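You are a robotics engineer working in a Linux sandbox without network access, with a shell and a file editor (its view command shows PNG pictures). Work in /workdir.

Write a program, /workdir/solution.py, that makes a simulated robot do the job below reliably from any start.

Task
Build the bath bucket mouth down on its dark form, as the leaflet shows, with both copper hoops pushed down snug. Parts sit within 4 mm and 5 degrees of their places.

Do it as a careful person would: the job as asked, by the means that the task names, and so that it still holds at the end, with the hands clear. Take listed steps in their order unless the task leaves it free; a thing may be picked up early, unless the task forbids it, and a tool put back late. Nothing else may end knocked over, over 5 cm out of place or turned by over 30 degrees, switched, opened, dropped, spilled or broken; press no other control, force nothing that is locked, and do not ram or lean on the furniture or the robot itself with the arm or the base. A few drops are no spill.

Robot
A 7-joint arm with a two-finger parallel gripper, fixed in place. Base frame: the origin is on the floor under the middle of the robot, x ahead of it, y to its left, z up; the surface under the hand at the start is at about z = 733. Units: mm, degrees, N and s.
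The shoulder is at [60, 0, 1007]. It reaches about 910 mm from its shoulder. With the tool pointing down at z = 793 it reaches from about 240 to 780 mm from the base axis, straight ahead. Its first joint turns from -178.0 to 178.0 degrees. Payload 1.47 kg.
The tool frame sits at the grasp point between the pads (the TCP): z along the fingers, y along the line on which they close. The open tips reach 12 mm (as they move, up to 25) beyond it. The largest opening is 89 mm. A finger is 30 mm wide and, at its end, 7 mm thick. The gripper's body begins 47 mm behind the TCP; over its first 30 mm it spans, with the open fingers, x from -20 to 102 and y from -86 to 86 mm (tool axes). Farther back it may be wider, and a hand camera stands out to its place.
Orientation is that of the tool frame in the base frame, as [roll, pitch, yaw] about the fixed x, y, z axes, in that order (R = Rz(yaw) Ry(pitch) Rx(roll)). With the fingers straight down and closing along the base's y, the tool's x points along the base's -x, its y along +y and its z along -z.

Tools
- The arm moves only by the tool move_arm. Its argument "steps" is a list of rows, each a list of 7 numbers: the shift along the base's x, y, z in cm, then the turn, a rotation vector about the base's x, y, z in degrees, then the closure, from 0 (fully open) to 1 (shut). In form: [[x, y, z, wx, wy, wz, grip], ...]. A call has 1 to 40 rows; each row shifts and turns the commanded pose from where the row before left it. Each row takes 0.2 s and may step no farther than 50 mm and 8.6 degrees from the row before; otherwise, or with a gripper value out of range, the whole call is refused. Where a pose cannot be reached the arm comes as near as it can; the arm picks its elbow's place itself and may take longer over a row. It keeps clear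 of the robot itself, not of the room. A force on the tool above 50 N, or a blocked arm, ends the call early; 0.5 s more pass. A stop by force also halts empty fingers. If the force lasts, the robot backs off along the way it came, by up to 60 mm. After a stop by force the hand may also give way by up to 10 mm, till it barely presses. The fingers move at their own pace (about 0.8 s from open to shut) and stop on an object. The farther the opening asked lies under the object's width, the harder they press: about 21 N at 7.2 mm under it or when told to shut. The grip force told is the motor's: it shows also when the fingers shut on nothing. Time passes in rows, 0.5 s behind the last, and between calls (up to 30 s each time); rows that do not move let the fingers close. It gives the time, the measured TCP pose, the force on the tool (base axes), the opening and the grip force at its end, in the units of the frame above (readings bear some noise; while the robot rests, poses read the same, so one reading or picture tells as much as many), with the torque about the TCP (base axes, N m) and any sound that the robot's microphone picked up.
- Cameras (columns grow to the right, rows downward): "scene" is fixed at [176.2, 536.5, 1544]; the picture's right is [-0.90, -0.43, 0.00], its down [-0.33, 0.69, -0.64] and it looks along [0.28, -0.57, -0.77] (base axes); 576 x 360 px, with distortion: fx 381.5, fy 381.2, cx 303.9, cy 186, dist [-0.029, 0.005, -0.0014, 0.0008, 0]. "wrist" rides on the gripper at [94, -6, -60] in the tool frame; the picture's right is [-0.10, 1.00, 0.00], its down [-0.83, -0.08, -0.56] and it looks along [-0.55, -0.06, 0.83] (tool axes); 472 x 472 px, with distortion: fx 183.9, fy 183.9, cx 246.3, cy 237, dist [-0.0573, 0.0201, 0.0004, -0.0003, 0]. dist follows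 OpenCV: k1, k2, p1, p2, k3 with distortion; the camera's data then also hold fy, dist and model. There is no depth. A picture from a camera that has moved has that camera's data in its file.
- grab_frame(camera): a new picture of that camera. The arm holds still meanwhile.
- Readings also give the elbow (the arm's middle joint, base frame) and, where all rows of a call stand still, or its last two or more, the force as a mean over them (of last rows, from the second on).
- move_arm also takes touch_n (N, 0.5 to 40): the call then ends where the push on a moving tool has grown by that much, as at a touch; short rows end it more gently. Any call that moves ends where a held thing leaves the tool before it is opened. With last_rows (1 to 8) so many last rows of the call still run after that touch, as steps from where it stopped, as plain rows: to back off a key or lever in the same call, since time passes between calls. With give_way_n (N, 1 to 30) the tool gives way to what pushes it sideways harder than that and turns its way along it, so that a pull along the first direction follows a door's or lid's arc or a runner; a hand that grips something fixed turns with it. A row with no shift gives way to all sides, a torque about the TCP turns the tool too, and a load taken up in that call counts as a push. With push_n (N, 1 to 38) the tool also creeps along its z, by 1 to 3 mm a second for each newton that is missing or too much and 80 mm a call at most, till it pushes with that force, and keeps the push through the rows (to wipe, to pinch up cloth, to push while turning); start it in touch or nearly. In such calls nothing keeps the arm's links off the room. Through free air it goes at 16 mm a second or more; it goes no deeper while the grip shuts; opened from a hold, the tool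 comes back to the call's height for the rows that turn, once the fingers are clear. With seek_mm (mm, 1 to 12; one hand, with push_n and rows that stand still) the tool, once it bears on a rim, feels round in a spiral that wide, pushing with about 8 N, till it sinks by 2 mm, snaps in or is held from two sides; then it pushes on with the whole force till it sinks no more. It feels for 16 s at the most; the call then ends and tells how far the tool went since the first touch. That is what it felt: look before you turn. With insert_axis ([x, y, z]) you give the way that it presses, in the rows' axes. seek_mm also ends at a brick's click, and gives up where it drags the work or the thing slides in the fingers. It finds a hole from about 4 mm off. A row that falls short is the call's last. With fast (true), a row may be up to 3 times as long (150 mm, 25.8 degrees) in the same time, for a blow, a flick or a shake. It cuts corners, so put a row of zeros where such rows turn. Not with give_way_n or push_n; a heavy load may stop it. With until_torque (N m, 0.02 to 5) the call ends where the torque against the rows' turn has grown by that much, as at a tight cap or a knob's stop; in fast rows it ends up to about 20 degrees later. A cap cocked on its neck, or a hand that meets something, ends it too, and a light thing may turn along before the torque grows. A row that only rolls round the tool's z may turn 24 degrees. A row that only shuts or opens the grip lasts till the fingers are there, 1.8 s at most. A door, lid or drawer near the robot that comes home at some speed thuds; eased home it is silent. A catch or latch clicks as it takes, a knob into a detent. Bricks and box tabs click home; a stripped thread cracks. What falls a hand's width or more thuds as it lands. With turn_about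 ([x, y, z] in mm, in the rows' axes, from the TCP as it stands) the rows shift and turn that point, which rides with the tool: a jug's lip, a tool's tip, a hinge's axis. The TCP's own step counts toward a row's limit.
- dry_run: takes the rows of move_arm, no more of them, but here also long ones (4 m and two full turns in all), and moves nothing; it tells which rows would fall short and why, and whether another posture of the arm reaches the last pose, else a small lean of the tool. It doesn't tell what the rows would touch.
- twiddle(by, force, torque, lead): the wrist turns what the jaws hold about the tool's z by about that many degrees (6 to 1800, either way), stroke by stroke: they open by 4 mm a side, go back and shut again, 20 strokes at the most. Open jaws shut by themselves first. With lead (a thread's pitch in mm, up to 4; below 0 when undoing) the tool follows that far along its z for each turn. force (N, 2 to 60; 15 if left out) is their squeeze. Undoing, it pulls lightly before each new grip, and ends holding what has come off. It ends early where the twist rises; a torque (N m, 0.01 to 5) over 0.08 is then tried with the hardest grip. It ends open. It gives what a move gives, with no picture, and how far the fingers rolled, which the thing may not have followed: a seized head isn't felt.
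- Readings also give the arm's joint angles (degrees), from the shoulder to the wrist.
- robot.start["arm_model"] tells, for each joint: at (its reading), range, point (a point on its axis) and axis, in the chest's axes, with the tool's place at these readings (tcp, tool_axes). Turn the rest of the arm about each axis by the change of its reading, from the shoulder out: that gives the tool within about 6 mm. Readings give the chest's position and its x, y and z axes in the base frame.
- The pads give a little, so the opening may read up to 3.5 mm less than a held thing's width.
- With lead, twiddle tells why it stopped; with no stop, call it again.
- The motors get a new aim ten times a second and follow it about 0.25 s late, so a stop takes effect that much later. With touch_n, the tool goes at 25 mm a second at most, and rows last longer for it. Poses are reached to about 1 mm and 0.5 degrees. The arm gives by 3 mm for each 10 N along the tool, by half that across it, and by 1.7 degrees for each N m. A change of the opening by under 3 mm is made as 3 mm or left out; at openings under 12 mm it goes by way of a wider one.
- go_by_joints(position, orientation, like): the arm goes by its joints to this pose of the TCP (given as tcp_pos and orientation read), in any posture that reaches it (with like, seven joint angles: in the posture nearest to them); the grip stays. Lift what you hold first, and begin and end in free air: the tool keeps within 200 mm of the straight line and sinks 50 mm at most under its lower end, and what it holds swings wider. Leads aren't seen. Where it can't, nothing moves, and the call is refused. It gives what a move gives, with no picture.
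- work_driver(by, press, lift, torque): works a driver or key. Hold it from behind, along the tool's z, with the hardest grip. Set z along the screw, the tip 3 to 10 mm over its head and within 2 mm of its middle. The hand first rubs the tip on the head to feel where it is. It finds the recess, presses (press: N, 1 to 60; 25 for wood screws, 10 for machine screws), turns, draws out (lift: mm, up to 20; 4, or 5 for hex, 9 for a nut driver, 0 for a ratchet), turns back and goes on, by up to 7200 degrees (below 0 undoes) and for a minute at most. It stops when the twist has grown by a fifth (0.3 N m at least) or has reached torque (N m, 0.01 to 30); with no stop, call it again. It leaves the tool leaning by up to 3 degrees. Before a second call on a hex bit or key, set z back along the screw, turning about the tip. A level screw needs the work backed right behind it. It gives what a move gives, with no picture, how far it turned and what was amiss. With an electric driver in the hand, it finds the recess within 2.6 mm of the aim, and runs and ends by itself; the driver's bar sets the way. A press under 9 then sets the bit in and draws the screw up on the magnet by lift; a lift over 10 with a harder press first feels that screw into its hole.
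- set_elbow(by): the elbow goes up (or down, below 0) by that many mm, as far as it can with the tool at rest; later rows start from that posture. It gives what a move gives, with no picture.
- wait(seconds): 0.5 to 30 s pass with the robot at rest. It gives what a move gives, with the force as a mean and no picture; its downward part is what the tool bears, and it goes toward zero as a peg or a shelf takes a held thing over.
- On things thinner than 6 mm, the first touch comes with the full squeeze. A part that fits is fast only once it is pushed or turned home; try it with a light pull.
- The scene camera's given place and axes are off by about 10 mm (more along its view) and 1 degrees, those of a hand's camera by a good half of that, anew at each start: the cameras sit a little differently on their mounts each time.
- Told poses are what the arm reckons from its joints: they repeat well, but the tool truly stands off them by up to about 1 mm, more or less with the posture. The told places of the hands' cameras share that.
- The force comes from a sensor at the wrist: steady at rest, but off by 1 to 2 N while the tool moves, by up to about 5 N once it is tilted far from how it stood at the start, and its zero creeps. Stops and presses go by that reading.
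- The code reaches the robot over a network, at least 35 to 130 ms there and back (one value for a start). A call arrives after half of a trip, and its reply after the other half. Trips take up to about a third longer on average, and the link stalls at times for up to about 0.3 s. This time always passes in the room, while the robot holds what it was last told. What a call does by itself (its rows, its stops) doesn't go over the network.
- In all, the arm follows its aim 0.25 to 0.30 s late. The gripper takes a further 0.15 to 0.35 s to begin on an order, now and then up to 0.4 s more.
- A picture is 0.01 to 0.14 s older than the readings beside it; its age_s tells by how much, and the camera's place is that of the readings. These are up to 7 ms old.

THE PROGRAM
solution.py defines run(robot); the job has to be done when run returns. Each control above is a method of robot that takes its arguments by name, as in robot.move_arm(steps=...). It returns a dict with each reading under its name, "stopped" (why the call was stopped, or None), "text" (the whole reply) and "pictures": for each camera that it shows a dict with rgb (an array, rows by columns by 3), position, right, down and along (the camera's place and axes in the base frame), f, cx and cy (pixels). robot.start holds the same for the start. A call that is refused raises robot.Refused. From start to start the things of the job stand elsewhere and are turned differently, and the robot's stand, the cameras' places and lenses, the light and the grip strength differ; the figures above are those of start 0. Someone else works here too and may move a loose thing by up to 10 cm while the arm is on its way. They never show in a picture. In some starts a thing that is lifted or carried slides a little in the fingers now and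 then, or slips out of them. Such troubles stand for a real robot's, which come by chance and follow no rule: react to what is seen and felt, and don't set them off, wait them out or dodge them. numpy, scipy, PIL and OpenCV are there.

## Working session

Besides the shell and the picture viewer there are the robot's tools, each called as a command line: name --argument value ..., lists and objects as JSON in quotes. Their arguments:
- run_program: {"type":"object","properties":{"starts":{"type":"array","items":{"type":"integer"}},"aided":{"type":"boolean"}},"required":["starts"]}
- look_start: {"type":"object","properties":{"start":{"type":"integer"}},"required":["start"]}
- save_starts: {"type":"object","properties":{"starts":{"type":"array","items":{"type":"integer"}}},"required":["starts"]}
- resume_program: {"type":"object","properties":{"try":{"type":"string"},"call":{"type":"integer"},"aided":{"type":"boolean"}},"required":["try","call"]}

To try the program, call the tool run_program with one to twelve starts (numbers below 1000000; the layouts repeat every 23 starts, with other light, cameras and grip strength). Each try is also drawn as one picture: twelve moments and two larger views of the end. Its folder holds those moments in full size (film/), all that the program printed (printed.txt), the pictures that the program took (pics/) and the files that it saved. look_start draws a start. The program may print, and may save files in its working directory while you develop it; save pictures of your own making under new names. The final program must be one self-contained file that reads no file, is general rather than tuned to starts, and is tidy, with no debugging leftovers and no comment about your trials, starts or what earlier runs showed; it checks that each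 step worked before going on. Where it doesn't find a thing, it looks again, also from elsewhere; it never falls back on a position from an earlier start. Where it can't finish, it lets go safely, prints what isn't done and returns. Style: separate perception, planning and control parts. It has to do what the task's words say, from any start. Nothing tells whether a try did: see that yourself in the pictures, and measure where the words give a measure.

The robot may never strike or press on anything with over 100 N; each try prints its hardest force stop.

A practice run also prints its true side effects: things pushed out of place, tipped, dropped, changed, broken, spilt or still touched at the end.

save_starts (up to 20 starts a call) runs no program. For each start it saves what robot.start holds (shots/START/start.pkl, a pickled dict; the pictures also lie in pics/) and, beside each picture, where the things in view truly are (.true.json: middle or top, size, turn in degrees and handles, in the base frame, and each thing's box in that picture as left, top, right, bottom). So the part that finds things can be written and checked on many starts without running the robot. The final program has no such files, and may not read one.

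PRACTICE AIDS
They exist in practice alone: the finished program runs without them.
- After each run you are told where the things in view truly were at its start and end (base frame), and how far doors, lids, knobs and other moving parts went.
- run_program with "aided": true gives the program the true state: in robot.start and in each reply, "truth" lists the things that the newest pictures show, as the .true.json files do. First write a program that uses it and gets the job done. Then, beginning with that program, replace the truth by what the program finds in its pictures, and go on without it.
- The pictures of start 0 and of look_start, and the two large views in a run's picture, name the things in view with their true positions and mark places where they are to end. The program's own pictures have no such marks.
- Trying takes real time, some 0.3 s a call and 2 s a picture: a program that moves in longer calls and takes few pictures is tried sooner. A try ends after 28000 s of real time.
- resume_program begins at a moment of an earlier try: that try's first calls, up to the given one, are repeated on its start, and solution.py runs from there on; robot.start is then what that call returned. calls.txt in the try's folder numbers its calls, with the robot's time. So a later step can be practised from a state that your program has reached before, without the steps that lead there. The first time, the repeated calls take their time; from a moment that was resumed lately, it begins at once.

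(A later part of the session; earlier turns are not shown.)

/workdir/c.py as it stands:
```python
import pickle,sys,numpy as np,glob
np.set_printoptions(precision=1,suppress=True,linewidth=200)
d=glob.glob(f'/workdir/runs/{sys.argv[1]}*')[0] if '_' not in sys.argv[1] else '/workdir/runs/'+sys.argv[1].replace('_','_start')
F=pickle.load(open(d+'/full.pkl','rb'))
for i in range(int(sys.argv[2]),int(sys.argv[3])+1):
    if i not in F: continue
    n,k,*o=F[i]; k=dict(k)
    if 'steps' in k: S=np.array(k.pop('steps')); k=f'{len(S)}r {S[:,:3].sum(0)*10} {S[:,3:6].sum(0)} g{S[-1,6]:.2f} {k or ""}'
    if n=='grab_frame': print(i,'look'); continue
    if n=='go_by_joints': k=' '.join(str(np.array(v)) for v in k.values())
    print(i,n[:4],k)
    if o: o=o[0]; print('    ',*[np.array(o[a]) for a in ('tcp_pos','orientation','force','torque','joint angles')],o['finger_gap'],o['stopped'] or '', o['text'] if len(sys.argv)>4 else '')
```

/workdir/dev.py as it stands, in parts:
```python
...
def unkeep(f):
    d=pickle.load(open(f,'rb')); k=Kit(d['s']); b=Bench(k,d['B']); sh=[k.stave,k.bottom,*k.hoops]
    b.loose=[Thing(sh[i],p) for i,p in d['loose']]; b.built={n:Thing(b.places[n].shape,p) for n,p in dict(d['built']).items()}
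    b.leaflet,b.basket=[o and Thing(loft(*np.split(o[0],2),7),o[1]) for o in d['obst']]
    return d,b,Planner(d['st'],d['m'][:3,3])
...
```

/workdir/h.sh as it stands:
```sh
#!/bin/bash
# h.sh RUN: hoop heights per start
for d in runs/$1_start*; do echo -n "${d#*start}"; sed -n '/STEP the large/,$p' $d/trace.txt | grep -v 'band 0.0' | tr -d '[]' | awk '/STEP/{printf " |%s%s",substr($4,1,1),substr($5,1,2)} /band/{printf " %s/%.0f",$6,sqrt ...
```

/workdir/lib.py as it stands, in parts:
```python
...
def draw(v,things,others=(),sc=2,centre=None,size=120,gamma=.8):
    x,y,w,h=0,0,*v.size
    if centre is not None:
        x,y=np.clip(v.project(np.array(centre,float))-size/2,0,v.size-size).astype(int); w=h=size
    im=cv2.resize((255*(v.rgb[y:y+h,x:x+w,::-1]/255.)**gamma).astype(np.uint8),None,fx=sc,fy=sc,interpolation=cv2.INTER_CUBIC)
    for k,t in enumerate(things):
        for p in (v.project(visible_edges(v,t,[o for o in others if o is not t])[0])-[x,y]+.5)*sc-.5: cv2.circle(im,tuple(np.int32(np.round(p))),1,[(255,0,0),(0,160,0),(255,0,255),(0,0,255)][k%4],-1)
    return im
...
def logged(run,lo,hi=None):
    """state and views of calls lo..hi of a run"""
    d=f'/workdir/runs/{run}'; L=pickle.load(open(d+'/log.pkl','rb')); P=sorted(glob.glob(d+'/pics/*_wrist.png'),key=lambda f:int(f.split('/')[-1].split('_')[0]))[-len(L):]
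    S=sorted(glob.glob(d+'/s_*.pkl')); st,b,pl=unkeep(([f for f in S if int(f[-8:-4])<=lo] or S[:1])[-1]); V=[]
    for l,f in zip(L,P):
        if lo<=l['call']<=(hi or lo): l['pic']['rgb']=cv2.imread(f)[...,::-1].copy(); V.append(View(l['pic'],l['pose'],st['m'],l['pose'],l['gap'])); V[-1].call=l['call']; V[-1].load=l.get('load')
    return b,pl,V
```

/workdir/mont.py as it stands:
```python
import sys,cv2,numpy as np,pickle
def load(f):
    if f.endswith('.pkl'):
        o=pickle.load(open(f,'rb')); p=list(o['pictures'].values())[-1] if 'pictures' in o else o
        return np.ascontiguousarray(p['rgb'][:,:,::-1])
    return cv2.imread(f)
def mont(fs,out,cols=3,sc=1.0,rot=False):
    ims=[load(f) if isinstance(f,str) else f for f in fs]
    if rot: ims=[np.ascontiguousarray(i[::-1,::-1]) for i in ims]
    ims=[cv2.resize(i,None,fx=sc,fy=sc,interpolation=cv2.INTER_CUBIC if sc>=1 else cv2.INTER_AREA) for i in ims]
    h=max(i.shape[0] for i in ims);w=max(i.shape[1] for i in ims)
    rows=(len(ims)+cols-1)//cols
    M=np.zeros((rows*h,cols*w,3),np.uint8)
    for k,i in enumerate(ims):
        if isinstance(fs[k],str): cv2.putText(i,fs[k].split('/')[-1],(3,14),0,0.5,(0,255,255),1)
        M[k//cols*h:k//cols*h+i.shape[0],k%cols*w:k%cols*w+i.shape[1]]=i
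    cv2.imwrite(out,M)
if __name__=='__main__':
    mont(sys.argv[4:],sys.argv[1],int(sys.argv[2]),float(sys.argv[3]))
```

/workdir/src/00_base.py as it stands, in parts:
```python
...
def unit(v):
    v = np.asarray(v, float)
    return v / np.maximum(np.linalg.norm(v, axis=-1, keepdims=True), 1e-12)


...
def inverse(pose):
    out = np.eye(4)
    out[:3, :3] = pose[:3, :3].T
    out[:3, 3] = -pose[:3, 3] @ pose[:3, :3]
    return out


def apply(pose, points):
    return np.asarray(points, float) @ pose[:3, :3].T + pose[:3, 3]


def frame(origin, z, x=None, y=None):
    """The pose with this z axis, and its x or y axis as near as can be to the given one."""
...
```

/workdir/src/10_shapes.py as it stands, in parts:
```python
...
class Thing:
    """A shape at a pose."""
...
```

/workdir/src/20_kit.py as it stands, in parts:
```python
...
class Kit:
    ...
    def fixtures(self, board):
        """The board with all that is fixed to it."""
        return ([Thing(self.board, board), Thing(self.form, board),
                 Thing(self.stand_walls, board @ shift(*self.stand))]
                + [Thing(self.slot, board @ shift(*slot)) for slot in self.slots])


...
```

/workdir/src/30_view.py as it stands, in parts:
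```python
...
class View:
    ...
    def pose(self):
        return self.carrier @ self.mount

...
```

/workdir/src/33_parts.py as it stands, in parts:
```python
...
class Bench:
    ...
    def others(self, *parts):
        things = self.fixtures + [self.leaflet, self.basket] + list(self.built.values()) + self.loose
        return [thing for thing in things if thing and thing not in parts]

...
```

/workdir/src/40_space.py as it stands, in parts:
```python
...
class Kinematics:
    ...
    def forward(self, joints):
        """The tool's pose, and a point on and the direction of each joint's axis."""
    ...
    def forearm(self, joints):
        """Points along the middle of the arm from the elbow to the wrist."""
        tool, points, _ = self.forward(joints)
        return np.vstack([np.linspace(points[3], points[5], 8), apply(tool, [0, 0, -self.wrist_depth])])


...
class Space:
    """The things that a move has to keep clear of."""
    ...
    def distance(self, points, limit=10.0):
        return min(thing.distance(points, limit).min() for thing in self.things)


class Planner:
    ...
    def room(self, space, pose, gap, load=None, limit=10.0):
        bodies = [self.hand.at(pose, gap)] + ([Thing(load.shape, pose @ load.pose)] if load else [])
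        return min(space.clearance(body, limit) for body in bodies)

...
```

run_program --starts '[65,47,49,51,52,54,56,46,37,38]'

```text
start 65: the program ran to its end; ended at 1154 s after 771 calls; force stops 0; side effects: none; picture: runs/038_start65/film.png
truly, at the start (base frame, mm): bucket bottom middle [397.0, 188.0, 821.0], turned -175.0 degrees; bucket stave middle [565.0, 116.0, 793.0], turned 94.0 degrees; bucket stave middle [571.0, 158.0, 793.0], turned 94.0 degrees; bucket stave middle [568.0, 197.0, 793.0], turned 94.0 degrees; bucket stave middle [585.0, 264.0, 794.0], turned 94.0 degrees; bucket stave middle [658.0, 239.0, 737.0], turned -47.0 degrees; bucket stave middle [520.0, 320.0, 793.0], turned 150.0 degrees; bucket stave middle [415.0, -210.0, 746.0], turned 132.0 degrees; bucket stave middle [602.0, -260.0, 793.0], turned -86.0 degrees; bucket stave middle [605.0, -300.0, 793.0], turned -86.0 degrees; bucket stave middle [608.0, -340.0, 793.0], turned -86.0 degrees; bucket stave middle [611.0, -379.0, 793.0], turned -86.0 degrees; bucket stave middle [614.0, -419.0, 793.0], turned -86.0 degrees; large copper hoop middle [378.0, 254.0, 749.0], turned -88.0 degrees; small copper hoop middle [446.0, -372.0, 749.0], turned -163.0 degrees; blue pyjama top middle [691.0, 516.0, 768.0], its own corners (two of the hem, then the upper outer ends) [[701.0, 437.0, 737.0], [688.0, 509.0, 737.0], [786.0, 572.0, 737.0], [618.0, 456.0, 737.0]], the middle of its top edge [708.0, 602.0, 741.0], 21% lying open
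truly, at the end (base frame, mm): bucket bottom middle [477.0, -60.0, 835.0], turned 154.0 degrees; bucket stave middle [470.0, 30.0, 805.0], turned 94.0 degrees; bucket stave middle [527.0, -134.0, 805.0], turned -56.0 degrees; bucket stave middle [403.0, -110.0, 805.0], turned -146.0 degrees; bucket stave middle [387.0, -66.0, 805.0], turned -176.0 degrees; bucket stave middle [396.0, -20.0, 805.0], turned 154.0 degrees; bucket stave middle [551.0, -9.0, 805.0], turned 34.0 degrees; bucket stave middle [427.0, 15.0, 805.0], turned 124.0 degrees; bucket stave middle [516.0, 21.0, 805.0], turned 64.0 degrees; bucket stave middle [558.0, -99.0, 805.0], turned -26.0 degrees; bucket stave middle [566.0, -53.0, 805.0], turned 4.0 degrees; bucket stave middle [483.0, -149.0, 805.0], turned -86.0 degrees; bucket stave middle [438.0, -140.0, 805.0], turned -116.0 degrees; large copper hoop middle [477.0, -59.0, 782.0], turned 4.0 degrees; small copper hoop middle [477.0, -60.0, 833.0], turned -69.0 degrees; bucket form middle [477.0, -59.0, 785.0], turned -86.0 degrees
missing 0

start 47: the program ran to its end; ended at 1220 s after 756 calls; force stops 0; side effects: none; picture: runs/038_start47/film.png
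truly, at the start (base frame, mm): bucket bottom middle [470.0, 262.0, 809.0], turned 175.0 degrees; bucket stave middle [623.0, 146.0, 781.0], turned 85.0 degrees; bucket stave middle [616.0, 185.0, 781.0], turned 85.0 degrees; bucket stave middle [729.0, 289.0, 728.0], turned 65.0 degrees; bucket stave middle [634.0, 261.0, 781.0], turned 85.0 degrees; bucket stave middle [538.0, 335.0, 750.0], turned 16.0 degrees; bucket stave middle [610.0, 401.0, 732.0], turned -123.0 degrees; bucket stave middle [593.0, -179.0, 781.0], turned -95.0 degrees; bucket stave middle [589.0, -218.0, 781.0], turned -95.0 degrees; bucket stave middle [471.0, -176.0, 736.0], turned -158.0 degrees; bucket stave middle [582.0, -294.0, 781.0], turned -95.0 degrees; bucket stave middle [578.0, -333.0, 781.0], turned -95.0 degrees; bucket stave middle [575.0, -371.0, 781.0], turned -95.0 degrees; large copper hoop middle [448.0, 287.0, 739.0], turned -31.0 degrees; small copper hoop middle [424.0, -312.0, 739.0], turned -115.0 degrees; bucket form middle [503.0, -7.0, 774.0], turned -95.0 degrees
truly, at the end (base frame, mm): bucket bottom middle [503.0, -7.0, 821.0], turned 25.0 degrees; bucket stave middle [539.0, -85.0, 793.0], turned -65.0 degrees; bucket stave middle [573.0, -57.0, 794.0], turned -35.0 degrees; bucket stave middle [467.0, 72.0, 793.0], turned 115.0 degrees; bucket stave middle [581.0, 29.0, 793.0], turned 25.0 degrees; bucket stave middle [553.0, 64.0, 793.0], turned 55.0 degrees; bucket stave middle [432.0, 43.0, 793.0], turned 145.0 degrees; bucket stave middle [453.0, -77.0, 793.0], turned -125.0 degrees; bucket stave middle [589.0, -15.0, 794.0], turned -5.0 degrees; bucket stave middle [511.0, 79.0, 793.0], turned 85.0 degrees; bucket stave middle [417.0, 1.0,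 793.0], turned 175.0 degrees; bucket stave middle [424.0, -43.0, 793.0], turned -155.0 degrees; bucket stave middle [495.0, -93.0, 794.0], turned -95.0 degrees; large copper hoop middle [503.0, -7.0, 771.0], turned 62.0 degrees; small copper hoop middle [503.0, -7.0, 820.0], turned -1.0 degrees; bucket form middle [503.0, -7.0, 774.0], turned -95.0 degrees
missing 0

start 49: the program ran to its end; ended at 1107 s after 753 calls; force stops 0; side effects: none; picture: runs/038_start49/film.png
truly, at the start (base frame, mm): bucket bottom middle [404.0, 175.0, 818.0], turned -179.0 degrees; bucket stave middle [562.0, 79.0, 791.0], turned 91.0 degrees; bucket stave middle [562.0, 116.0, 791.0], turned 91.0 degrees; bucket stave middle [652.0, 232.0, 740.0], turned 135.0 degrees; bucket stave middle [561.0, 190.0, 791.0], turned 91.0 degrees; bucket stave middle [561.0, 227.0, 791.0], turned 91.0 degrees; bucket stave middle [606.0, 325.0, 740.0], turned -163.0 degrees; bucket stave middle [565.0, -234.0, 791.0], turned -89.0 degrees; bucket stave middle [566.0, -271.0, 791.0], turned -89.0 degrees; bucket stave middle [566.0, -308.0, 791.0], turned -89.0 degrees; bucket stave middle [567.0, -345.0, 791.0], turned -89.0 degrees; bucket stave middle [567.0, -382.0, 791.0], turned -89.0 degrees; bucket stave middle [567.0, -419.0, 791.0], turned -89.0 degrees; large copper hoop middle [389.0, -355.0, 750.0], turned -96.0 degrees; small copper hoop middle [396.0, 209.0, 750.0], turned 84.0 degrees; bucket form middle [462.0, -79.0, 784.0], turned -89.0 degrees
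truly, at the end (base frame, mm): bucket bottom middle [462.0, -79.0, 830.0], turned -30.0 degrees; bucket stave middle [534.0, -36.0, 803.0], turned 31.0 degrees; bucket stave middle [379.0, -79.0, 803.0], turned -179.0 degrees; bucket stave middle [420.0, -7.0, 803.0], turned 121.0 degrees; bucket stave middle [545.0, -78.0, 803.0], turned 1.0 degrees; bucket stave middle [422.0, -151.0, 803.0], turned -119.0 degrees; bucket stave middle [390.0, -38.0, 803.0], turned 151.0 degrees; bucket stave middle [463.0, -162.0, 803.0], turned -89.0 degrees; bucket stave middle [504.0, -150.0, 803.0], turned -59.0 degrees; bucket stave middle [461.0, 4.0, 803.0], turned 91.0 degrees; bucket stave middle [503.0, -6.0, 803.0], turned 61.0 degrees; bucket stave middle [391.0, -121.0, 803.0], turned -149.0 degrees; bucket stave middle [535.0, -119.0, 803.0], turned -29.0 degrees; large copper hoop middle [462.0, -79.0, 781.0], turned 173.0 degrees; small copper hoop middle [463.0, -78.0, 828.0], turned -4.0 degrees; bucket form middle [462.0, -79.0, 784.0], turned -89.0 degrees
missing 0

start 51: the program ran to its end; ended at 3170 s after 2009 calls; force stops 0; side effects: none; picture: runs/038_start51/film.png
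truly, at the start (base frame, mm): bucket bottom middle [161.0, 503.0, 822.0], turned -136.0 degrees; bucket stave middle [361.0, 585.0, 796.0], turned 53.0 degrees; bucket stave middle [308.0, 595.0, 796.0], turned 136.0 degrees; bucket stave middle [281.0, 621.0, 796.0], turned 136.0 degrees; bucket stave middle [288.0, 722.0, 743.0], turned -3.0 degrees; bucket stave middle [226.0, 673.0, 796.0], turned 136.0 degrees; bucket stave middle [167.0, 700.0, 768.0], turned 136.0 degrees; bucket stave middle [510.0, 283.0, 751.0], turned -129.0 degrees; bucket stave middle [594.0, 321.0, 796.0], turned -44.0 degrees; bucket stave middle [621.0, 295.0, 796.0], turned -44.0 degrees; bucket stave middle [648.0, 269.0, 796.0], turned -44.0 degrees; bucket stave middle [676.0, 243.0, 796.0], turned -44.0 degrees; bucket stave middle [704.0, 216.0, 796.0], turned -44.0 degrees; large copper hoop middle [161.0, 503.0, 754.0], turned 134.0 degrees; small copper hoop middle [566.0, 127.0, 754.0], turned 32.0 degrees; bucket form middle [379.0, 383.0, 788.0], turned -44.0 degrees
truly, at the end (base frame, mm): bucket bottom middle [380.0, 384.0, 835.0], turned -104.0 degrees; bucket stave middle [321.0, 323.0, 807.0], turned -134.0 degrees; bucket stave middle [360.0, 302.0, 807.0], turned -104.0 degrees; bucket stave middle [462.0, 363.0, 807.0], turned -14.0 degrees; bucket stave middle [299.0, 361.0, 807.0], turned -164.0 degrees; bucket stave middle [357.0, 466.0, 807.0], turned 106.0 degrees; bucket stave middle [320.0, 443.0, 807.0], turned 136.0 degrees; bucket stave middle [298.0, 405.0, 807.0], turned 166.0 degrees; bucket stave middle [441.0, 325.0, 807.0], turned -44.0 degrees; bucket stave middle [403.0, 303.0, 807.0], turned -74.0 degrees; bucket stave middle [401.0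, 466.0, 807.0], turned 76.0 degrees; bucket stave middle [439.0, 445.0, 807.0], turned 46.0 degrees; bucket stave middle [462.0, 407.0, 807.0], turned 16.0 degrees; large copper hoop middle [380.0, 384.0, 784.0], turned -60.0 degrees; small copper hoop middle [381.0, 384.0, 833.0], turned -159.0 degrees; bucket form middle [380.0, 384.0, 788.0], turned -44.0 degrees
Trouble: a move was stopped: stopped in row 3: the held thing left the tool; the commanded pose is now the measured one.
Trouble: a stave's foot did not go into its groove.
Trouble: a stave's foot did not go into its groove.
Trouble: the arm fell short of a pose.
Trouble: a stave's foot did not go into its groove.
Trouble: a stave's foot did not go into its groove.
Trouble: a stave's foot did not go into its groove.
missing 0

start 52: the program ran to its end; ended at 1279 s after 833 calls; force stops 0; side effects: none; picture: runs/038_start52/film.png
truly, at the start (base frame, mm): bucket bottom middle [440.0, 164.0, 817.0], turned 174.0 degrees; bucket stave middle [671.0, 186.0, 738.0], turned 62.0 degrees; bucket stave middle [578.0, 89.0, 790.0], turned 85.0 degrees; bucket stave middle [595.0, 125.0, 790.0], turned 84.0 degrees; bucket stave middle [599.0, 162.0, 790.0], turned 84.0 degrees; bucket stave middle [603.0, 199.0, 790.0], turned 84.0 degrees; bucket stave middle [470.0, 302.0, 742.0], turned -77.0 degrees; bucket stave middle [556.0, -265.0, 790.0], turned -96.0 degrees; bucket stave middle [552.0, -302.0, 790.0], turned -96.0 degrees; bucket stave middle [463.0, -293.0, 753.0], turned -49.0 degrees; bucket stave middle [544.0, -376.0, 790.0], turned -96.0 degrees; bucket stave middle [540.0, -413.0, 790.0], turned -96.0 degrees; bucket stave middle [486.0, -245.0, 747.0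], turned 151.0 degrees; large copper hoop middle [440.0, 164.0, 749.0], turned 84.0 degrees; small copper hoop middle [371.0, -390.0, 749.0], turned 76.0 degrees; bucket form middle [470.0, -97.0, 783.0], turned -96.0 degrees
truly, at the end (base frame, mm): bucket bottom middle [469.0, -97.0, 829.0], turned -36.0 degrees; bucket stave middle [402.0, -48.0, 802.0], turned 144.0 degrees; bucket stave middle [546.0, -63.0, 801.0], turned 24.0 degrees; bucket stave middle [461.0, -180.0, 801.0], turned -96.0 degrees; bucket stave middle [393.0, -131.0, 801.0], turned -156.0 degrees; bucket stave middle [421.0, -165.0, 801.0], turned -126.0 degrees; bucket stave middle [478.0, -14.0, 802.0], turned 84.0 degrees; bucket stave middle [386.0, -88.0, 801.0], turned 174.0 degrees; bucket stave middle [538.0, -146.0, 801.0], turned -36.0 degrees; bucket stave middle [519.0, -29.0, 801.0], turned 54.0 degrees; bucket stave middle [504.0, -173.0, 801.0], turned -66.0 degrees; bucket stave middle [553.0, -105.0, 801.0], turned -6.0 degrees; bucket stave middle [435.0, -21.0, 802.0], turned 114.0 degrees; large copper hoop middle [470.0, -97.0, 780.0], turned -12.0 degrees; small copper hoop middle [470.0, -96.0, 827.0], turned -21.0 degrees; bucket form middle [470.0, -97.0, 783.0], turned -96.0 degrees
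missing 0

start 54: the program ran to its end; ended at 1120 s after 748 calls; force stops 0; side effects: none; picture: runs/038_start54/film.png
truly, at the start (base frame, mm): bucket bottom middle [415.0, 250.0, 817.0], turned 176.0 degrees; bucket stave middle [578.0, 134.0, 789.0], turned 86.0 degrees; bucket stave middle [593.0, 173.0, 789.0], turned 85.0 degrees; bucket stave middle [668.0, 294.0, 737.0], turned -152.0 degrees; bucket stave middle [586.0, 254.0, 789.0], turned 86.0 degrees; bucket stave middle [667.0, 222.0, 737.0], turned 118.0 degrees; bucket stave middle [609.0, 330.0, 762.0], turned 50.0 degrees; bucket stave middle [557.0, -204.0, 789.0], turned -94.0 degrees; bucket stave middle [554.0, -244.0, 789.0], turned -94.0 degrees; bucket stave middle [552.0, -284.0, 789.0], turned -94.0 degrees; bucket stave middle [549.0, -324.0, 789.0], turned -94.0 degrees; bucket stave middle [532.0, -362.0, 789.0], turned -94.0 degrees; bucket stave middle [544.0, -404.0, 789.0], turned -94.0 degrees; large copper hoop middle [396.0, 286.0, 744.0], turned 151.0 degrees; small copper hoop middle [351.0, -297.0, 744.0], turned -37.0 degrees; bucket form middle [458.0, -28.0, 781.0], turned -94.0 degrees
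truly, at the end (base frame, mm): bucket bottom middle [458.0, -28.0, 830.0], turned -34.0 degrees; bucket stave middle [368.0, -22.0, 801.0], turned 176.0 degrees; bucket stave middle [498.0, -108.0, 801.0], turned -64.0 degrees; bucket stave middle [383.0, 21.0, 801.0], turned 146.0 degrees; bucket stave middle [408.0, -103.0, 801.0], turned -124.0 degrees; bucket stave middle [418.0, 52.0, 801.0], turned 116.0 degrees; bucket stave middle [463.0, 61.0, 801.0], turned 86.0 degrees; bucket stave middle [538.0, 12.0, 801.0], turned 26.0 degrees; bucket stave middle [547.0, -34.0, 801.0], turned -4.0 degrees; bucket stave middle [377.0, -68.0, 801.0], turned -154.0 degrees; bucket stave middle [532.0, -78.0, 801.0], turned -34.0 degrees; bucket stave middle [507.0, 47.0, 801.0], turned 56.0 degrees; bucket stave middle [452.0, -118.0, 802.0], turned -94.0 degrees; large copper hoop middle [458.0, -28.0, 777.0], turned -125.0 degrees; small copper hoop middle [458.0, -28.0, 829.0], turned 48.0 degrees; bucket form middle [458.0, -28.0, 781.0], turned -94.0 degrees
missing 0

start 56: the program ran to its end; ended at 1432 s after 903 calls; force stops 0; side effects: none; picture: runs/038_start56/film.png
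truly, at the start (base frame, mm): bucket bottom middle [188.0, 544.0, 820.0], turned -142.0 degrees; bucket stave middle [384.0, 566.0, 792.0], turned 128.0 degrees; bucket stave middle [360.0, 598.0, 792.0], turned 128.0 degrees; bucket stave middle [335.0, 629.0, 792.0], turned 128.0 degrees; bucket stave middle [393.0, 644.0, 743.0], turned 60.0 degrees; bucket stave middle [389.0, 727.0, 737.0], turned 156.0 degrees; bucket stave middle [261.0, 722.0, 792.0], turned 128.0 degrees; bucket stave middle [593.0, 304.0, 792.0], turned -52.0 degrees; bucket stave middle [618.0, 273.0, 792.0], turned -52.0 degrees; bucket stave middle [642.0, 242.0, 792.0], turned -52.0 degrees; bucket stave middle [667.0, 211.0, 792.0], turned -52.0 degrees; bucket stave middle [691.0, 180.0, 792.0], turned -52.0 degrees; bucket stave middle [716.0, 149.0, 792.0], turned -52.0 degrees; large copper hoop middle [188.0, 544.0, 748.0], turned 128.0 degrees; small copper hoop middle [523.0, 112.0, 748.0], turned -153.0 degrees; bucket form middle [404.0, 368.0, 784.0], turned -52.0 degrees
truly, at the end (base frame, mm): bucket bottom middle [404.0, 368.0, 833.0], turned -112.0 degrees; bucket stave middle [348.0, 437.0, 804.0], turned 128.0 degrees; bucket stave middle [486.0, 335.0, 804.0], turned -22.0 degrees; bucket stave middle [334.0, 312.0, 804.0], turned -142.0 degrees; bucket stave middle [316.0, 354.0, 804.0], turned -172.0 degrees; bucket stave middle [321.0, 400.0, 804.0], turned 158.0 degrees; bucket stave middle [459.0, 298.0, 804.0], turned -52.0 degrees; bucket stave middle [417.0, 280.0, 804.0], turned -82.0 degrees; bucket stave middle [473.0, 423.0, 804.0], turned 38.0 degrees; bucket stave middle [491.0, 381.0, 804.0], turned 8.0 degrees; bucket stave middle [371.0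, 285.0, 804.0], turned -112.0 degrees; bucket stave middle [436.0, 450.0, 804.0], turned 68.0 degrees; bucket stave middle [391.0, 455.0, 804.0], turned 98.0 degrees; large copper hoop middle [404.0, 368.0, 781.0], turned 45.0 degrees; small copper hoop middle [403.0, 368.0, 832.0], turned 126.0 degrees; bucket form middle [404.0, 368.0, 784.0], turned -52.0 degrees
missing 0

start 46: the program ran to its end; ended at 1651 s after 1065 calls; force stops 0; side effects: none; picture: runs/038_start46/film.png
truly, at the start (base frame, mm): bucket bottom middle [377.0, 135.0, 817.0], turned 178.0 degrees; bucket stave middle [445.0, 8.0, 746.0], turned -2.0 degrees; bucket stave middle [534.0, 67.0, 790.0], turned 87.0 degrees; bucket stave middle [634.0, 211.0, 738.0], turned 129.0 degrees; bucket stave middle [529.0, 134.0, 765.0], turned -173.0 degrees; bucket stave middle [647.0, 189.0, 746.0], turned -42.0 degrees; bucket stave middle [445.0, 275.0, 744.0], turned -66.0 degrees; bucket stave middle [519.0, -290.0, 790.0], turned -92.0 degrees; bucket stave middle [441.0, -317.0, 746.0], turned 171.0 degrees; bucket stave middle [516.0, -365.0, 790.0], turned -92.0 degrees; bucket stave middle [515.0, -403.0, 790.0], turned -92.0 degrees; bucket stave middle [513.0, -440.0, 790.0], turned -92.0 degrees; bucket stave middle [511.0, -478.0, 790.0], turned -92.0 degrees; large copper hoop middle [360.0, 122.0, 749.0], turned 155.0 degrees; small copper hoop middle [296.0, -471.0, 747.0], turned -144.0 degrees; bucket form middle [423.0, -126.0, 783.0], turned -92.0 degrees
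truly, at the end (base frame, mm): bucket bottom middle [423.0, -126.0, 829.0], turned 178.0 degrees; bucket stave middle [507.0, -130.0, 802.0], turned -2.0 degrees; bucket stave middle [494.0, -172.0, 802.0], turned -32.0 degrees; bucket stave middle [352.0, -81.0, 802.0], turned 148.0 degrees; bucket stave middle [498.0, -87.0, 802.0], turned 28.0 degrees; bucket stave middle [384.0, -51.0, 802.0], turned 118.0 degrees; bucket stave middle [427.0, -42.0, 802.0], turned 88.0 degrees; bucket stave middle [462.0, -201.0, 802.0], turned -62.0 degrees; bucket stave middle [468.0, -55.0, 802.0], turned 58.0 degrees; bucket stave middle [378.0, -197.0, 802.0], turned -122.0 degrees; bucket stave middle [339.0, -123.0, 802.0], turned 178.0 degrees; bucket stave middle [348.0, -165.0, 802.0], turned -152.0 degrees; bucket stave middle [419.0, -211.0, 802.0], turned -92.0 degrees; large copper hoop middle [423.0, -126.0, 779.0], turned -149.0 degrees; small copper hoop middle [423.0, -127.0, 828.0], turned -87.0 degrees; bucket form middle [423.0, -126.0, 783.0], turned -92.0 degrees
Trouble: a move was stopped: stopped in row 1: the held thing left the tool; the commanded pose is now the measured one.
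Trouble: the part has slid too far in the fingers.
missing 0

start 37: the program ran to its end; ended at 1295 s after 845 calls; force stops 0; side effects: none; picture: runs/038_start37/film.png
truly, at the start (base frame, mm): bucket bottom middle [400.0, 175.0, 821.0], turned 179.0 degrees; bucket stave middle [558.0, 72.0, 794.0], turned 89.0 degrees; bucket stave middle [566.0, 110.0, 794.0], turned 88.0 degrees; bucket stave middle [649.0, 185.0, 741.0], turned 142.0 degrees; bucket stave middle [556.0, 172.0, 769.0], turned 177.0 degrees; bucket stave middle [561.0, 223.0, 794.0], turned 89.0 degrees; bucket stave middle [562.0, 261.0, 794.0], turned 89.0 degrees; bucket stave middle [551.0, -248.0, 794.0], turned -91.0 degrees; bucket stave middle [550.0, -287.0, 794.0], turned -91.0 degrees; bucket stave middle [455.0, -375.0, 761.0], turned 7.0 degrees; bucket stave middle [548.0, -361.0, 794.0], turned -91.0 degrees; bucket stave middle [547.0, -399.0, 794.0], turned -91.0 degrees; bucket stave middle [546.0, -437.0, 794.0], turned -91.0 degrees; large copper hoop middle [400.0, 175.0, 752.0], turned 89.0 degrees; small copper hoop middle [350.0, -394.0, 752.0], turned -88.0 degrees; bucket form middle [450.0, -85.0, 787.0], turned -91.0 degrees
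truly, at the end (base frame, mm): bucket bottom middle [450.0, -86.0, 833.0], turned 149.0 degrees; bucket stave middle [494.0, -13.0, 806.0], turned 59.0 degrees; bucket stave middle [535.0, -87.0, 806.0], turned -1.0 degrees; bucket stave middle [378.0, -42.0, 806.0], turned 149.0 degrees; bucket stave middle [452.0, -1.0, 806.0], turned 89.0 degrees; bucket stave middle [407.0, -158.0, 806.0], turned -121.0 degrees; bucket stave middle [523.0, -129.0, 806.0], turned -31.0 degrees; bucket stave middle [491.0, -160.0, 806.0], turned -61.0 degrees; bucket stave middle [376.0, -126.0, 806.0], turned -151.0 degrees; bucket stave middle [410.0, -11.0, 806.0], turned 119.0 degrees; bucket stave middle [366.0, -84.0, 806.0], turned 179.0 degrees; bucket stave middle [525.0, -45.0, 806.0], turned 29.0 degrees; bucket stave middle [449.0, -170.0, 806.0], turned -91.0 degrees; large copper hoop middle [450.0, -85.0, 783.0], turned -3.0 degrees; small copper hoop middle [451.0, -86.0, 832.0], turned 180.0 degrees; bucket form middle [450.0, -86.0, 787.0], turned -91.0 degrees
Trouble: the part has slid too far in the fingers.
missing 0

start 38: the program ran to its end; ended at 1128 s after 709 calls; force stops 0; side effects: none; picture: runs/038_start38/film.png
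truly, at the start (base frame, mm): bucket bottom middle [440.0, 171.0, 815.0], turned 175.0 degrees; bucket stave middle [577.0, 64.0, 789.0], turned 85.0 degrees; bucket stave middle [651.0, 93.0, 736.0], turned 77.0 degrees; bucket stave middle [582.0, 137.0, 789.0], turned 85.0 degrees; bucket stave middle [576.0, 174.0, 789.0], turned 85.0 degrees; bucket stave middle [685.0, 198.0, 736.0], turned -66.0 degrees; bucket stave middle [591.0, 248.0, 789.0], turned 85.0 degrees; bucket stave middle [551.0, -253.0, 789.0], turned -95.0 degrees; bucket stave middle [548.0, -290.0, 789.0], turned -95.0 degrees; bucket stave middle [546.0, -328.0, 789.0], turned -95.0 degrees; bucket stave middle [543.0, -365.0, 789.0], turned -95.0 degrees; bucket stave middle [540.0, -402.0, 789.0], turned -95.0 degrees; bucket stave middle [519.0, -439.0, 789.0], turned -93.0 degrees; large copper hoop middle [440.0, 214.0, 747.0], turned -148.0 degrees; small copper hoop middle [388.0, -389.0, 747.0], turned -37.0 degrees; bucket form middle [462.0, -87.0, 781.0], turned -95.0 degrees
truly, at the end (base frame, mm): bucket bottom middle [462.0, -88.0, 827.0], turned -34.0 degrees; bucket stave middle [468.0, -4.0, 800.0], turned 86.0 degrees; bucket stave middle [393.0, -40.0, 800.0], turned 146.0 degrees; bucket stave middle [386.0, -123.0, 800.0], turned -154.0 degrees; bucket stave middle [545.0, -94.0, 800.0], turned -4.0 degrees; bucket stave middle [426.0, -12.0, 800.0], turned 116.0 degrees; bucket stave middle [531.0, -135.0, 800.0], turned -34.0 degrees; bucket stave middle [498.0, -163.0, 800.0], turned -65.0 degrees; bucket stave middle [455.0, -171.0, 800.0], turned -95.0 degrees; bucket stave middle [509.0, -19.0, 800.0], turned 55.0 degrees; bucket stave middle [414.0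, -156.0, 800.0], turned -125.0 degrees; bucket stave middle [537.0, -51.0, 800.0], turned 25.0 degrees; bucket stave middle [379.0, -81.0, 800.0], turned 176.0 degrees; large copper hoop middle [462.0, -87.0, 778.0], turned 115.0 degrees; small copper hoop middle [462.0, -87.0, 826.0], turned -132.0 degrees; bucket form middle [462.0, -87.0, 781.0], turned -95.0 degrees
missing 0
```

```bash
cd /workdir; cp -r src old/src_038; ./h.sh 038; grep -B1 -E "TROUBLE" runs/038_start51/trace.txt | cut -c1-110;  grep -E " pick " runs/038_start51/trace.txt | sed -n '12,40p' | cut -c1-100
```

```text
37 |tla -2.5/1 |tla -2.5/0 |tsm 0.5/4 -2.5/0 |tsm P P P -2.5/1 -3.0/0
38 |tla -2.0/1 |tla P -2.5/0 |tsm -0.5/4 -2.5/0 |tsm P P -2.5/1 -2.5/0
46 |tla -1.5/2 |tla P P -2.5/0 |tsm -1.5/4 -2.0/0 |tsm P P -2.5/2 -2.0/0
47 |tla 0.0/3 |tla P P -2.0/0 |tsm -2.0/3 -1.5/0 |tsm P -2.5/2 -1.5/0
49 |tla -0.5/1 |tla P P P P -2.5/0 |tsm -2.0/4 -2.5/0 |tsm P P -3.5/1 -2.5/0
51 |tla -0.5/4 |tla P P -2.5/2 |tsm -1.0/4 -2.5/2 |tsm P -2.5/2 -2.5/1 |tsm P -2.5/2 -2.5/1
52 |tla -1.5/1 |tla P -2.0/1 |tsm -1.0/4 -2.0/0 |tsm P -2.5/2 -2.0/0 |tsm P -2.5/2 -2.0/0
54 |tla -3.0/2 |tla P -2.5/0 |tsm 0.5/4 -2.5/0 |tsm P P -2.0/1 -2.5/0
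56 |tla 0.0/3 |tla P P P P -2.0/0 |tsm -1.0/3 -2.0/0 |tsm P P -2.0/2 -2.0/0
65 |tla -0.5/2 |tla P P -2.0/0 |tsm -0.5/3 -2.5/0 |tsm P P -2.5/1 -2.5/0
 491   749 STOP stopped in row 3: the held thing left the tool; the commanded pose is now the measured one [-0
 491   749 TROUBLE a move was stopped: stopped in row 3: the held thing left the tool; the commanded pose is n
--
 763  1159   load 0.9 [ 0.1  0.  -0. ] [-0. -0.  0.]
 763  1159 TROUBLE a stave's foot did not go into its groove
--
 916  1398   load 0.9 [ 0. -0.  0.] [-0.1  0.  -0. ]
 916  1398 TROUBLE a stave's foot did not go into its groove
--
1034  1582   load 0.79 [-1.1  0.1  0.1] [0.2 1.2 0.1]
1036  1584 TROUBLE the arm fell short of a pose
--
1287  1985   load 0.87 [-0.1 -0.1  0.1] [-0.   0.2 -0. ]
1287  1985 TROUBLE a stave's foot did not go into its groove
--
1413  2182   load 0.8 [ 0.5  0.  -0.1] [ 0.1 -0.5  0.2]
1413  2182 TROUBLE a stave's foot did not go into its groove
--
1574  2437   load 0.79 [ 0.1  0.1 -0. ] [ 0. -0. -0.]
1574  2437 TROUBLE a stave's foot did not go into its groove
 365   544  pick [  18 -164    5] h31 x-1.0 z0.0 c0 -> [ 104 -241   29] h-90 x-1.0 z0.0
 385   581  pick [ 104 -241   24] h-90 x-1.0 z-0.0 c8 -> [ 104 -353   50] h90 x0.0 z1.0
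 415   624  pick [ 103 -352   48] h93 x0.0 z1.0 c0 -> [-45  73  61] h-60 x0.1 z1.0
 439   663  pick [182 301  -3] h104 x-1.0 z-0.0 c35 -> [104 241  29] h90 x-1.0 z0.0
 446   677  pick [181 301  -3] h104 x-1.0 z-0.0 c24 -> [104 241  29] h90 x-1.0 z0.0
 462   706  pick [104 241  25] h90 x-1.0 z-0.0 c5 -> [104 279  29] h-90 x-1.0 z0.0
 555   826  pick [105 242  25] h88 x-1.0 z0.0 c5 -> [104 241  29] h90 x-1.0 z0.0
 573   883  pick [104 242  25] h90 x-1.0 z-0.0 c5 -> [104 241  29] h90 x-1.0 z0.0
 592   909  pick [104 241  24] h90 x-1.0 z0.0 c5 -> [104 279  29] h-90 x-1.0 z0.0
 615   944  pick [104 241  25] h90 x-1.0 z0.0 c5 -> [104 241  29] h90 x-1.0 z0.0
 630   969  pick [103 241  26] h90 x-1.0 z0.0 c8 -> [104 353  50] h-90 x0.0 z1.0
 653   996  pick [104 241  25] h90 x-1.0 z-0.0 c5 -> [104 241  29] h90 x-1.0 z0.0
 668  1023  pick [104 240  25] h90 x-1.0 z-0.0 c8 -> [104 353  50] h-90 x0.0 z1.0
 691  1049  pick [104 240  24] h90 x-1.0 z0.0 c5 -> [104 279  29] h-90 x-1.0 z0.0
 708  1081  pick [104 279  25] h-90 x-1.0 z0.0 c8 -> [104 353  50] h-90 x0.0 z1.0
 835  1246  pick [ 1 86 61] h-84 x0.1 z1.0 c0 -> [-2 85 61] h-90 x0.1 z1.0
 866  1316  pick [105 280  25] h-89 x-1.0 z0.0 c8 -> [104 353  50] h-90 x0.0 z1.0
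 988  1485  pick [107 281  24] h-88 x-1.0 z0.0 c8 -> [104 353  50] h-90 x0.0 z1.0
1108  1672  pick [87 -2 61] h177 x0.1 z1.0 c0 -> [85  2 61] h180 x0.1 z1.0
1139  1742  pick [ 75 -44  61] h151 x0.1 z1.0 c0 -> [ 75 -41  61] h150 x0.1 z1.0
1170  1792  pick [76 42 61] h-150 x0.1 z1.0 c0 -> [73 45 61] h-150 x0.1 z1.0
1201  1843  pick [47 72 61] h-122 x0.1 z1.0 c0 -> [41 75 61] h-120 x0.1 z1.0
1232  1895  pick [107 282  25] h-90 x-1.0 z0.0 c8 -> [104 353  50] h-90 x0.0 z1.0
1359  2075  pick [106 283  25] h-90 x-1.0 z0.0 c8 -> [104 353  50] h-90 x0.0 z1.0
1485  2271  pick [45 73 61] h-117 x0.1 z1.0 c0 -> [41 75 61] h-120 x0.1 z1.0
1516  2342  pick [107 284  24] h-92 x-1.0 z0.0 c8 -> [104 353  50] h-90 x0.0 z1.0
1646  2528  pick [46 73 61] h-119 x0.1 z1.0 c0 -> [41 75 61] h-120 x0.1 z1.0
1677  2599  pick [108 285  24] h-93 x-1.0 z0.0 c15 -> [ 104 -167   50] h-90 x0.0 z1.0
1700  2648  pick [ 104 -167   50] h-84 x0.0 z1.0 c0 -> [-75  41  61] h-30 x0.1 z1.0
```

```bash
cd /workdir && awk '($1>=630 && $1<=640) || ($1>=708 && $1<=740) || ($1>=1030&&$1<=1040)' runs/038_start51/trace.txt | grep -v band| cut -c1-100; grep review runs/038_start51/trace.txt | cut -c1-90 | sed -n 2,12p;  cat > x3.py <<'E'
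from lib import *
ims=[]; run='038_start51'
L=pickle.load(open(f'runs/{run}/log.pkl','rb'))
for c in [l['call'] for l in L if 'load' in l and 708<l['call']<740][:3]:
    b,pl,V=logged(run,c); v=V[0]; t=Thing(b.kit.stave,v.carrier@v.load)
    ims.append(draw(v,[t]+b.fixtures[3:],sc=2,centre=apply(t.pose,(0,0,-30)),size=230))
b,pl,V=logged(run,1467,1485); p=b.places['stave 9']
V.sort(key=lambda v:-unit(v.eye-p.centre)@p.pose[:3,0])
for v in V[:3]: ims.append(draw(v,[p],b.others(p),sc=3,centre=p.centre,size=153)); ims[-1]=cv2.resize(ims[-1],(460,460))
cv2.imwrite('v/p.png',np.vstack([np.hstack(ims[:3]),np.hstack(ims[3:])]))
E
python x3.py
```

```text
 630   969 STEP stave 12
 630   969  pick [103 241  26] h90 x-1.0 z0.0 c8 -> [104 353  50] h-90 x0.0 z1.0
 708  1081 STEP stave 12
 708  1081  pick [104 279  25] h-90 x-1.0 z0.0 c8 -> [104 353  50] h-90 x0.0 z1.0
 715  1088   seen 0.8 [ 1.3  1.2 -0.2] [ 0.2  0.  -1.8] [105 279  24] h-90 x-1.0 z0.0
 720  1098  picked True 45.3 45.25 [ 0.   0.7 -0.9]
 725  1108   load 0.7 [ 1.5 -0.3 -1.5] [-0.6  0.3  3.1]
 727  1110   load 0.88 [-0.  -0.3  0.5] [-0.5 -0.3  0.1]
 730  1116   touch 5 10.38 [ 0.3  0.1 -0.9] 
 732  1118   load 0.81 [-0.6 -0.1  0.2] [-0.2  1.7 -0.2]
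 734  1120   load 0.9 [ 0.1 -0.   0. ] [-0.  -0.2  0.1]
 737  1126   touch 5 14.83 [ 0.7 -2.  -0.6] 
 739  1127   load 0.83 [-0.3  0.1  0.2] [0.1 1.4 0.1]
 740  1129   touch 4 4.15 [ 0.3  0.2 -1.2] 
1030  1578   touch 5 29.93 [ 0.8  0.8 -0.8] stopped in row 17: the arm was
1032  1580   load 0.78 [ 0.3 -0.   0.1] [-0.1 -0.4  0.1]
1034  1582   load 0.79 [-1.1  0.1  0.1] [0.2 1.2 0.1]
1036  1584 TROUBLE the arm fell short of a pose
 835  1246   review 6 [] 11 0.63 r 0.13 t -0.68 max [1.  2.9 0.3]
 866  1316   review 6 [] 12 0.65 r 0.08 t -0.35 max [1.1 1.2 0.3]
 988  1485   review 6 [] 12 0.67 r 0.1 t -0.29 max [1.2 1.6 0.2]
1108  1672   review 6 [] 9 0.62 r 0.24 t -1.64 max [1.4 7.2 0.3]
1139  1742   review 6 [] 9 0.67 r 0.45 t -0.73 max [1.7 3.1 0.4]
1170  1792   review 6 [] 10 0.65 r 0.51 t -0.33 max [1.6 1.4 0.4]
1201  1843   review 6 [] 11 0.69 r 0.53 t -0.09 max [1.4 2.  0.4]
1232  1895   review 6 [] 12 0.68 r 0.46 t 0.2 max [1.5 2.9 0.3]
1359  2075   review 6 [] 12 0.72 r 0.5 t 0.1 max [1.7 1.9 0.4]
1485  2271   review 6 [] 11 0.56 r 0.64 t -0.73 max [1.5 4.5 0.3]
1516  2342   review 6 [] 12 0.59 r 0.6 t -0.51 max [1.5 2.  0.4]
```

View /workdir/v/p.png

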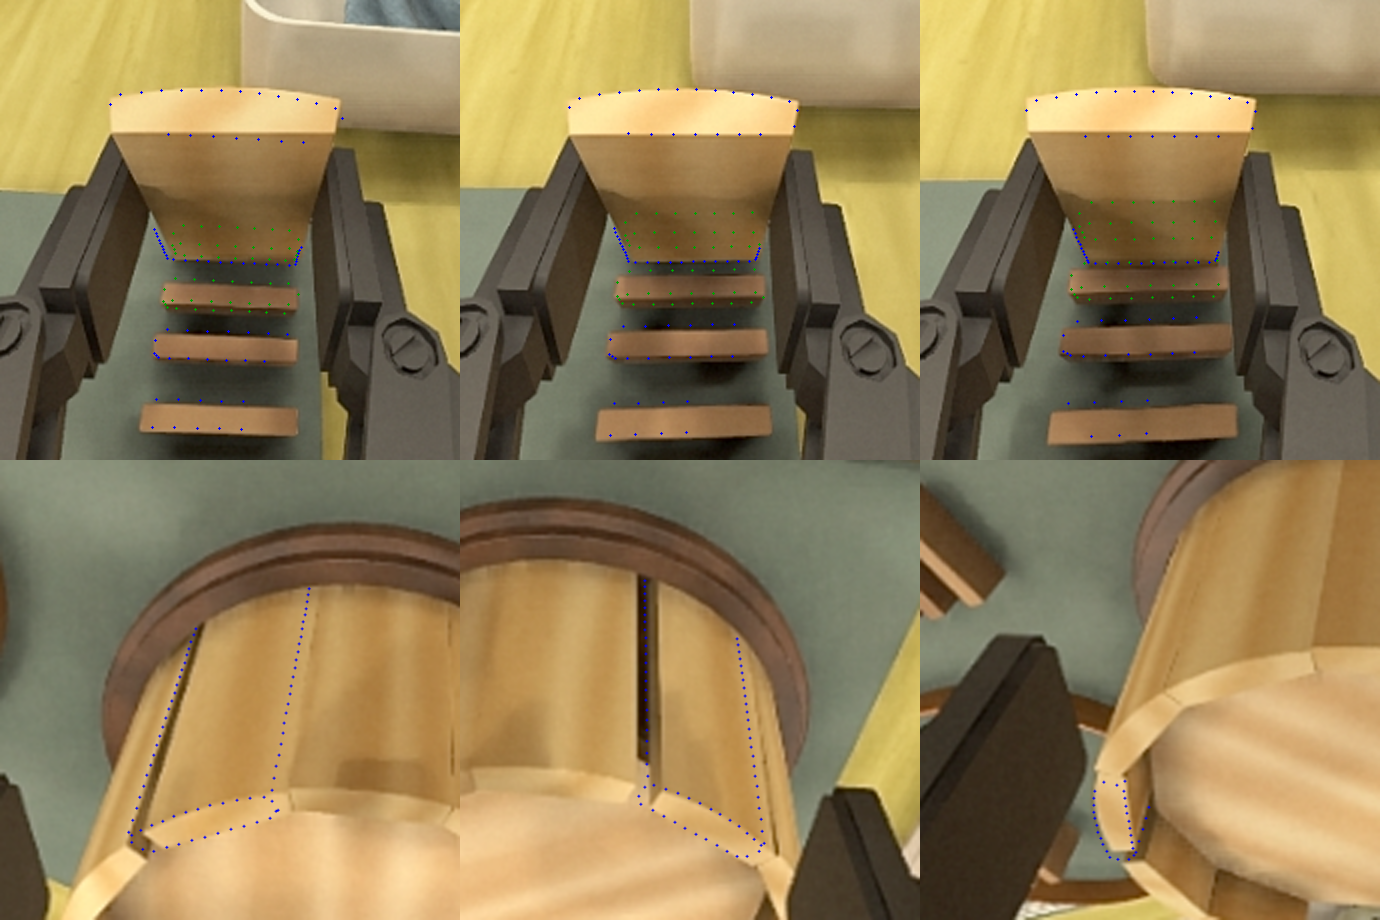

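```bash
cd /workdir && python c.py 038_51 729 730 | cut -c1-150;python c.py 038_51 737 737 | cut -c1-150; python c.py 038_51 1030 1030 t| tail -2| cut -c1-250; python c.py 038_51 737 737 t| tail -3| cut -c1-250; cat > x3.py <<'E'
from lib import *
run='038_start51'; F=pickle.load(open(f'runs/{run}/full.pkl','rb')); st,b,pl=unkeep(f'runs/{run}/s_0708.pkl'); K=pl.kinematics
sp=Space(list(b.built.values())); Bi=inverse(b.board)
for c in (729,730,737,1030):
    r=F[c][2]; q=np.array(r['joint angles']); T,P,A=K.forward(q); print(c,apply(Bi,P[3:]).tolist().__class__,apply(Bi,P[3:]).round().tolist(),sp.distance(K.forearm(q),200),pl.room(sp,T,45,limit=100))
print('tool frame points',apply(inverse(T),P[3:]),A[3:]@T[:3,:3])
W=np.vstack([t.corners for t in b.built.values()]); d=np.linalg.norm(W[:,None]-K.forearm(q)[None],axis=2); i=np.argsort(d.min(1))[:1]; print(apply(inverse(T),W[i]),d[i])
E
python x3.py; ls runs/038_start51/film | head -20
```

```text
729 move 2r [-0.1  0.5  0.2] [ 0.1 -0.2  0.2] g1.00 
     [211.7 687.6 836.4] [-177.5  -69.8  130.9] [ 0.2  0.4 -1. ] [0.1 0.1 0.1] [  23.9   69.1   58.4   88.9   33.1   31.4 -111.7] 45.0  
730 move 17r [ -0.2  -0.5 -24.3] [-0.   0.3 -0.2] g1.00 {'touch_n': 5.0}
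     [212.9 690.6 821.8] [-178.8  -70.7  131.6] [ 0.3  0.1 -0.9] [0.1 0.1 0. ] [  24.1   72.    58.7   87.8   33.    30.4 -113.8] 45.0  
737 move 16r [  0.6   0.8 -23.8] [ 0.3 -0.1 -0.1] g1.00 {'touch_n': 5.0}
     [213.1 691.8 825.3] [-178.6  -71.7  131.8] [ 0.7 -2.  -0.6] [-0.   0.1  0.1] [  24.4   72.1   58.5   86.9   34.1   31.8 -114.7] 45.0  
stops so far: 6
stopped in row 17: the arm was blocked (forearm on something outside); the commanded pose is now the measured one
chest position: [-0.4, -0.5, 1007.2]
chest axes: [[1.0, 0.0, 0.0004], [0.0, 1.0, 0.0007], [-0.0004, -0.0007, 1.0]]
hardest press of base, trunk or arm so far: 34 N
729 <class 'list'> [[-219.0, -100.0, 339.0], [23.0, 115.0, 203.0], [23.0, 115.0, 203.0], [97.0, 192.0, 142.0]] 64.58764513367262 28.86591742083135
730 <class 'list'> [[-215.0, -101.0, 325.0], [24.0, 115.0, 186.0], [24.0, 115.0, 186.0], [98.0, 192.0, 124.0]] 53.73218334438618 12.466035563117202
737 <class 'list'> [[-215.0, -99.0, 325.0], [27.0, 114.0, 186.0], [27.0, 114.0, 186.0], [100.0, 193.0, 125.0]] 55.60216231517774 11.9718647731778
1030 <class 'list'> [[-209.0, -84.0, 310.0], [60.0, 106.0, 189.0], [60.0, 106.0, 189.0], [124.0, 197.0, 136.0]] 69.65904236162228 25.845956845444107
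tool frame points [[ 106.9 -351.5 -442.3]
 [  28.7  -70.4 -246.9]
 [  28.7  -70.4 -246.9]
 [   0.    -0.  -149.8]] [[ 1.   0.1  0.3]
 [-0.3  0.6  0.7]
 [ 0.9  0.4 -0. ]
 [ 0.  -0.   1. ]]
[[ -53.9  -95.7 -251.3]] [[357.3 308.9 261.1 214.4 169.7 129.1  97.8  86.5 109.9]]
00_0s.png
01_100s.png
02_161s.png
03_314s.png
04_483s.png
05_814s.png
06_1005s.png
07_1374s.png
08_1705s.png
09_2343s.png
10_2737s.png
11_3170s.png
```

```bash
cd /workdir && cat > hp.py <<'E'
import pickle,glob,sys,re,numpy as np
for f in sorted(glob.glob(f'/workdir/runs/{sys.argv[1]}*/full.pkl')):
    F=pickle.load(open(f,'rb')); last=None; out=[]; ref=0; q3=0
    for c,v in F.items():
        if len(v)<3: ref+=1; continue
        m=re.search(r'hardest press.*: (\d+)',v[2].get('text',''))
        if m and m[1]!=last: last=m[1]; out.append((c,int(last)))
        if 'joint angles' in v[2]: q3=max(q3,abs(v[2]['joint angles'][2]))
    if out or len(sys.argv)>2: print(f[14:26],out,'refused',ref,'q3',q3)
E
python hp.py '03[2568]'; python c.py 038_51 720 724 | cut -c1-170; cat > x3.py <<'E'
from lib import *
run='038_start51'; F=pickle.load(open(f'runs/{run}/full.pkl','rb')); st,b,pl=unkeep(f'runs/{run}/s_0708.pkl'); K=pl.kinematics
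W=np.vstack([apply(t.pose,t.shape.edges[:,0]) for t in b.built.values()])
for c in (729,730,737,740,1030,1036):
    r=F[c][2]; q=np.array(r['joint angles']); T,P,A=K.forward(q); Fo=frame(P[5],A[4],y=A[5]); L=apply(inverse(Fo),W); i=np.argmin(np.linalg.norm(L*(1,1,0.3),axis=1))
    print(c,q[4],'elbow in wrist frame',apply(inverse(Fo),P[3]),'nearest',L[i],'down',-Fo[2,:3])
E
python x3.py
```

```text
038_start51/ [(737, 34), (747, 52), (761, 55), (1030, 59), (1404, 60)] refused 8 q3 64.0
720 move 9r [ 0.  0. 36.] [0. 0. 0.] g1.00 {'touch_n': 10.0}
     [264.2 640.6 825.1] [178.2  22.  -44.5] [ 0.   0.7 -0.9] [-0.1  0.   0. ] [66.2 44.3  0.4 79.5 26.6 52.8 95. ] 45.3  
721 move 4r [ 0.  0. 60.] [0. 0. 0.] g1.00 
     [264.  641.3 884.3] [178.2  22.  -44.5] [ 0.1  0.6 -1.2] [-0.   0.1  0. ] [66.2 40.1 -0.1 76.9 25.  59.3 98.1] 45.3  
722 go_b [211.2 688.8 875.5] [180.  -70.  136.1] [  62.    47.3   -0.2   83.3   84.2   65.5 -126.6]
723 move 32r [-52.8  47.5  -8.8] [134.  -40.1 117. ] g1.00 
     [211.3 688.4 875.6] [-179.9  -70.   136. ] [ 0.2  0.  -1.1] [0.1 0.1 0. ] [  23.8   65.2   58.6   87.6   32.2   36.3 -108.7] 45.0  
724 move 3r [  0.1   0.7 -20.1] [ 0.  -0.   0.1] g1.00 
     [211.7 688.6 855.7] [-179.9  -69.9  136. ] [ 0.6  0.  -1.2] [0.1 0.1 0.1] [  24.4   67.5   58.    86.8   31.7   35.8 -110.2] 45.0  
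729 33.1 elbow in wrist frame [  65.   -42.3 -342.5] nearest [-30.9 -89.2  22.2] down [-0.1 -0.9  0.5]
730 33.0 elbow in wrist frame [  65.   -42.2 -342.5] nearest [-31.5 -74.   12.7] down [-0.2 -0.9  0.5]
737 34.1 elbow in wrist frame [  64.2  -43.4 -342.5] nearest [-29.9 -75.   11.9] down [-0.2 -0.9  0.5]
740 35.1 elbow in wrist frame [  63.4  -44.5 -342.5] nearest [-32.4 -72.8  18.8] down [-0.2 -0.9  0.5]
1030 25.9 elbow in wrist frame [  69.7  -33.8 -342.5] nearest [-10.5 -85.8   2.5] down [-0.  -0.9  0.4]
1036 26.4 elbow in wrist frame [  69.4  -34.4 -342.5] nearest [ -7.6 -80.9  13.1] down [-0.  -0.9  0.4]
```

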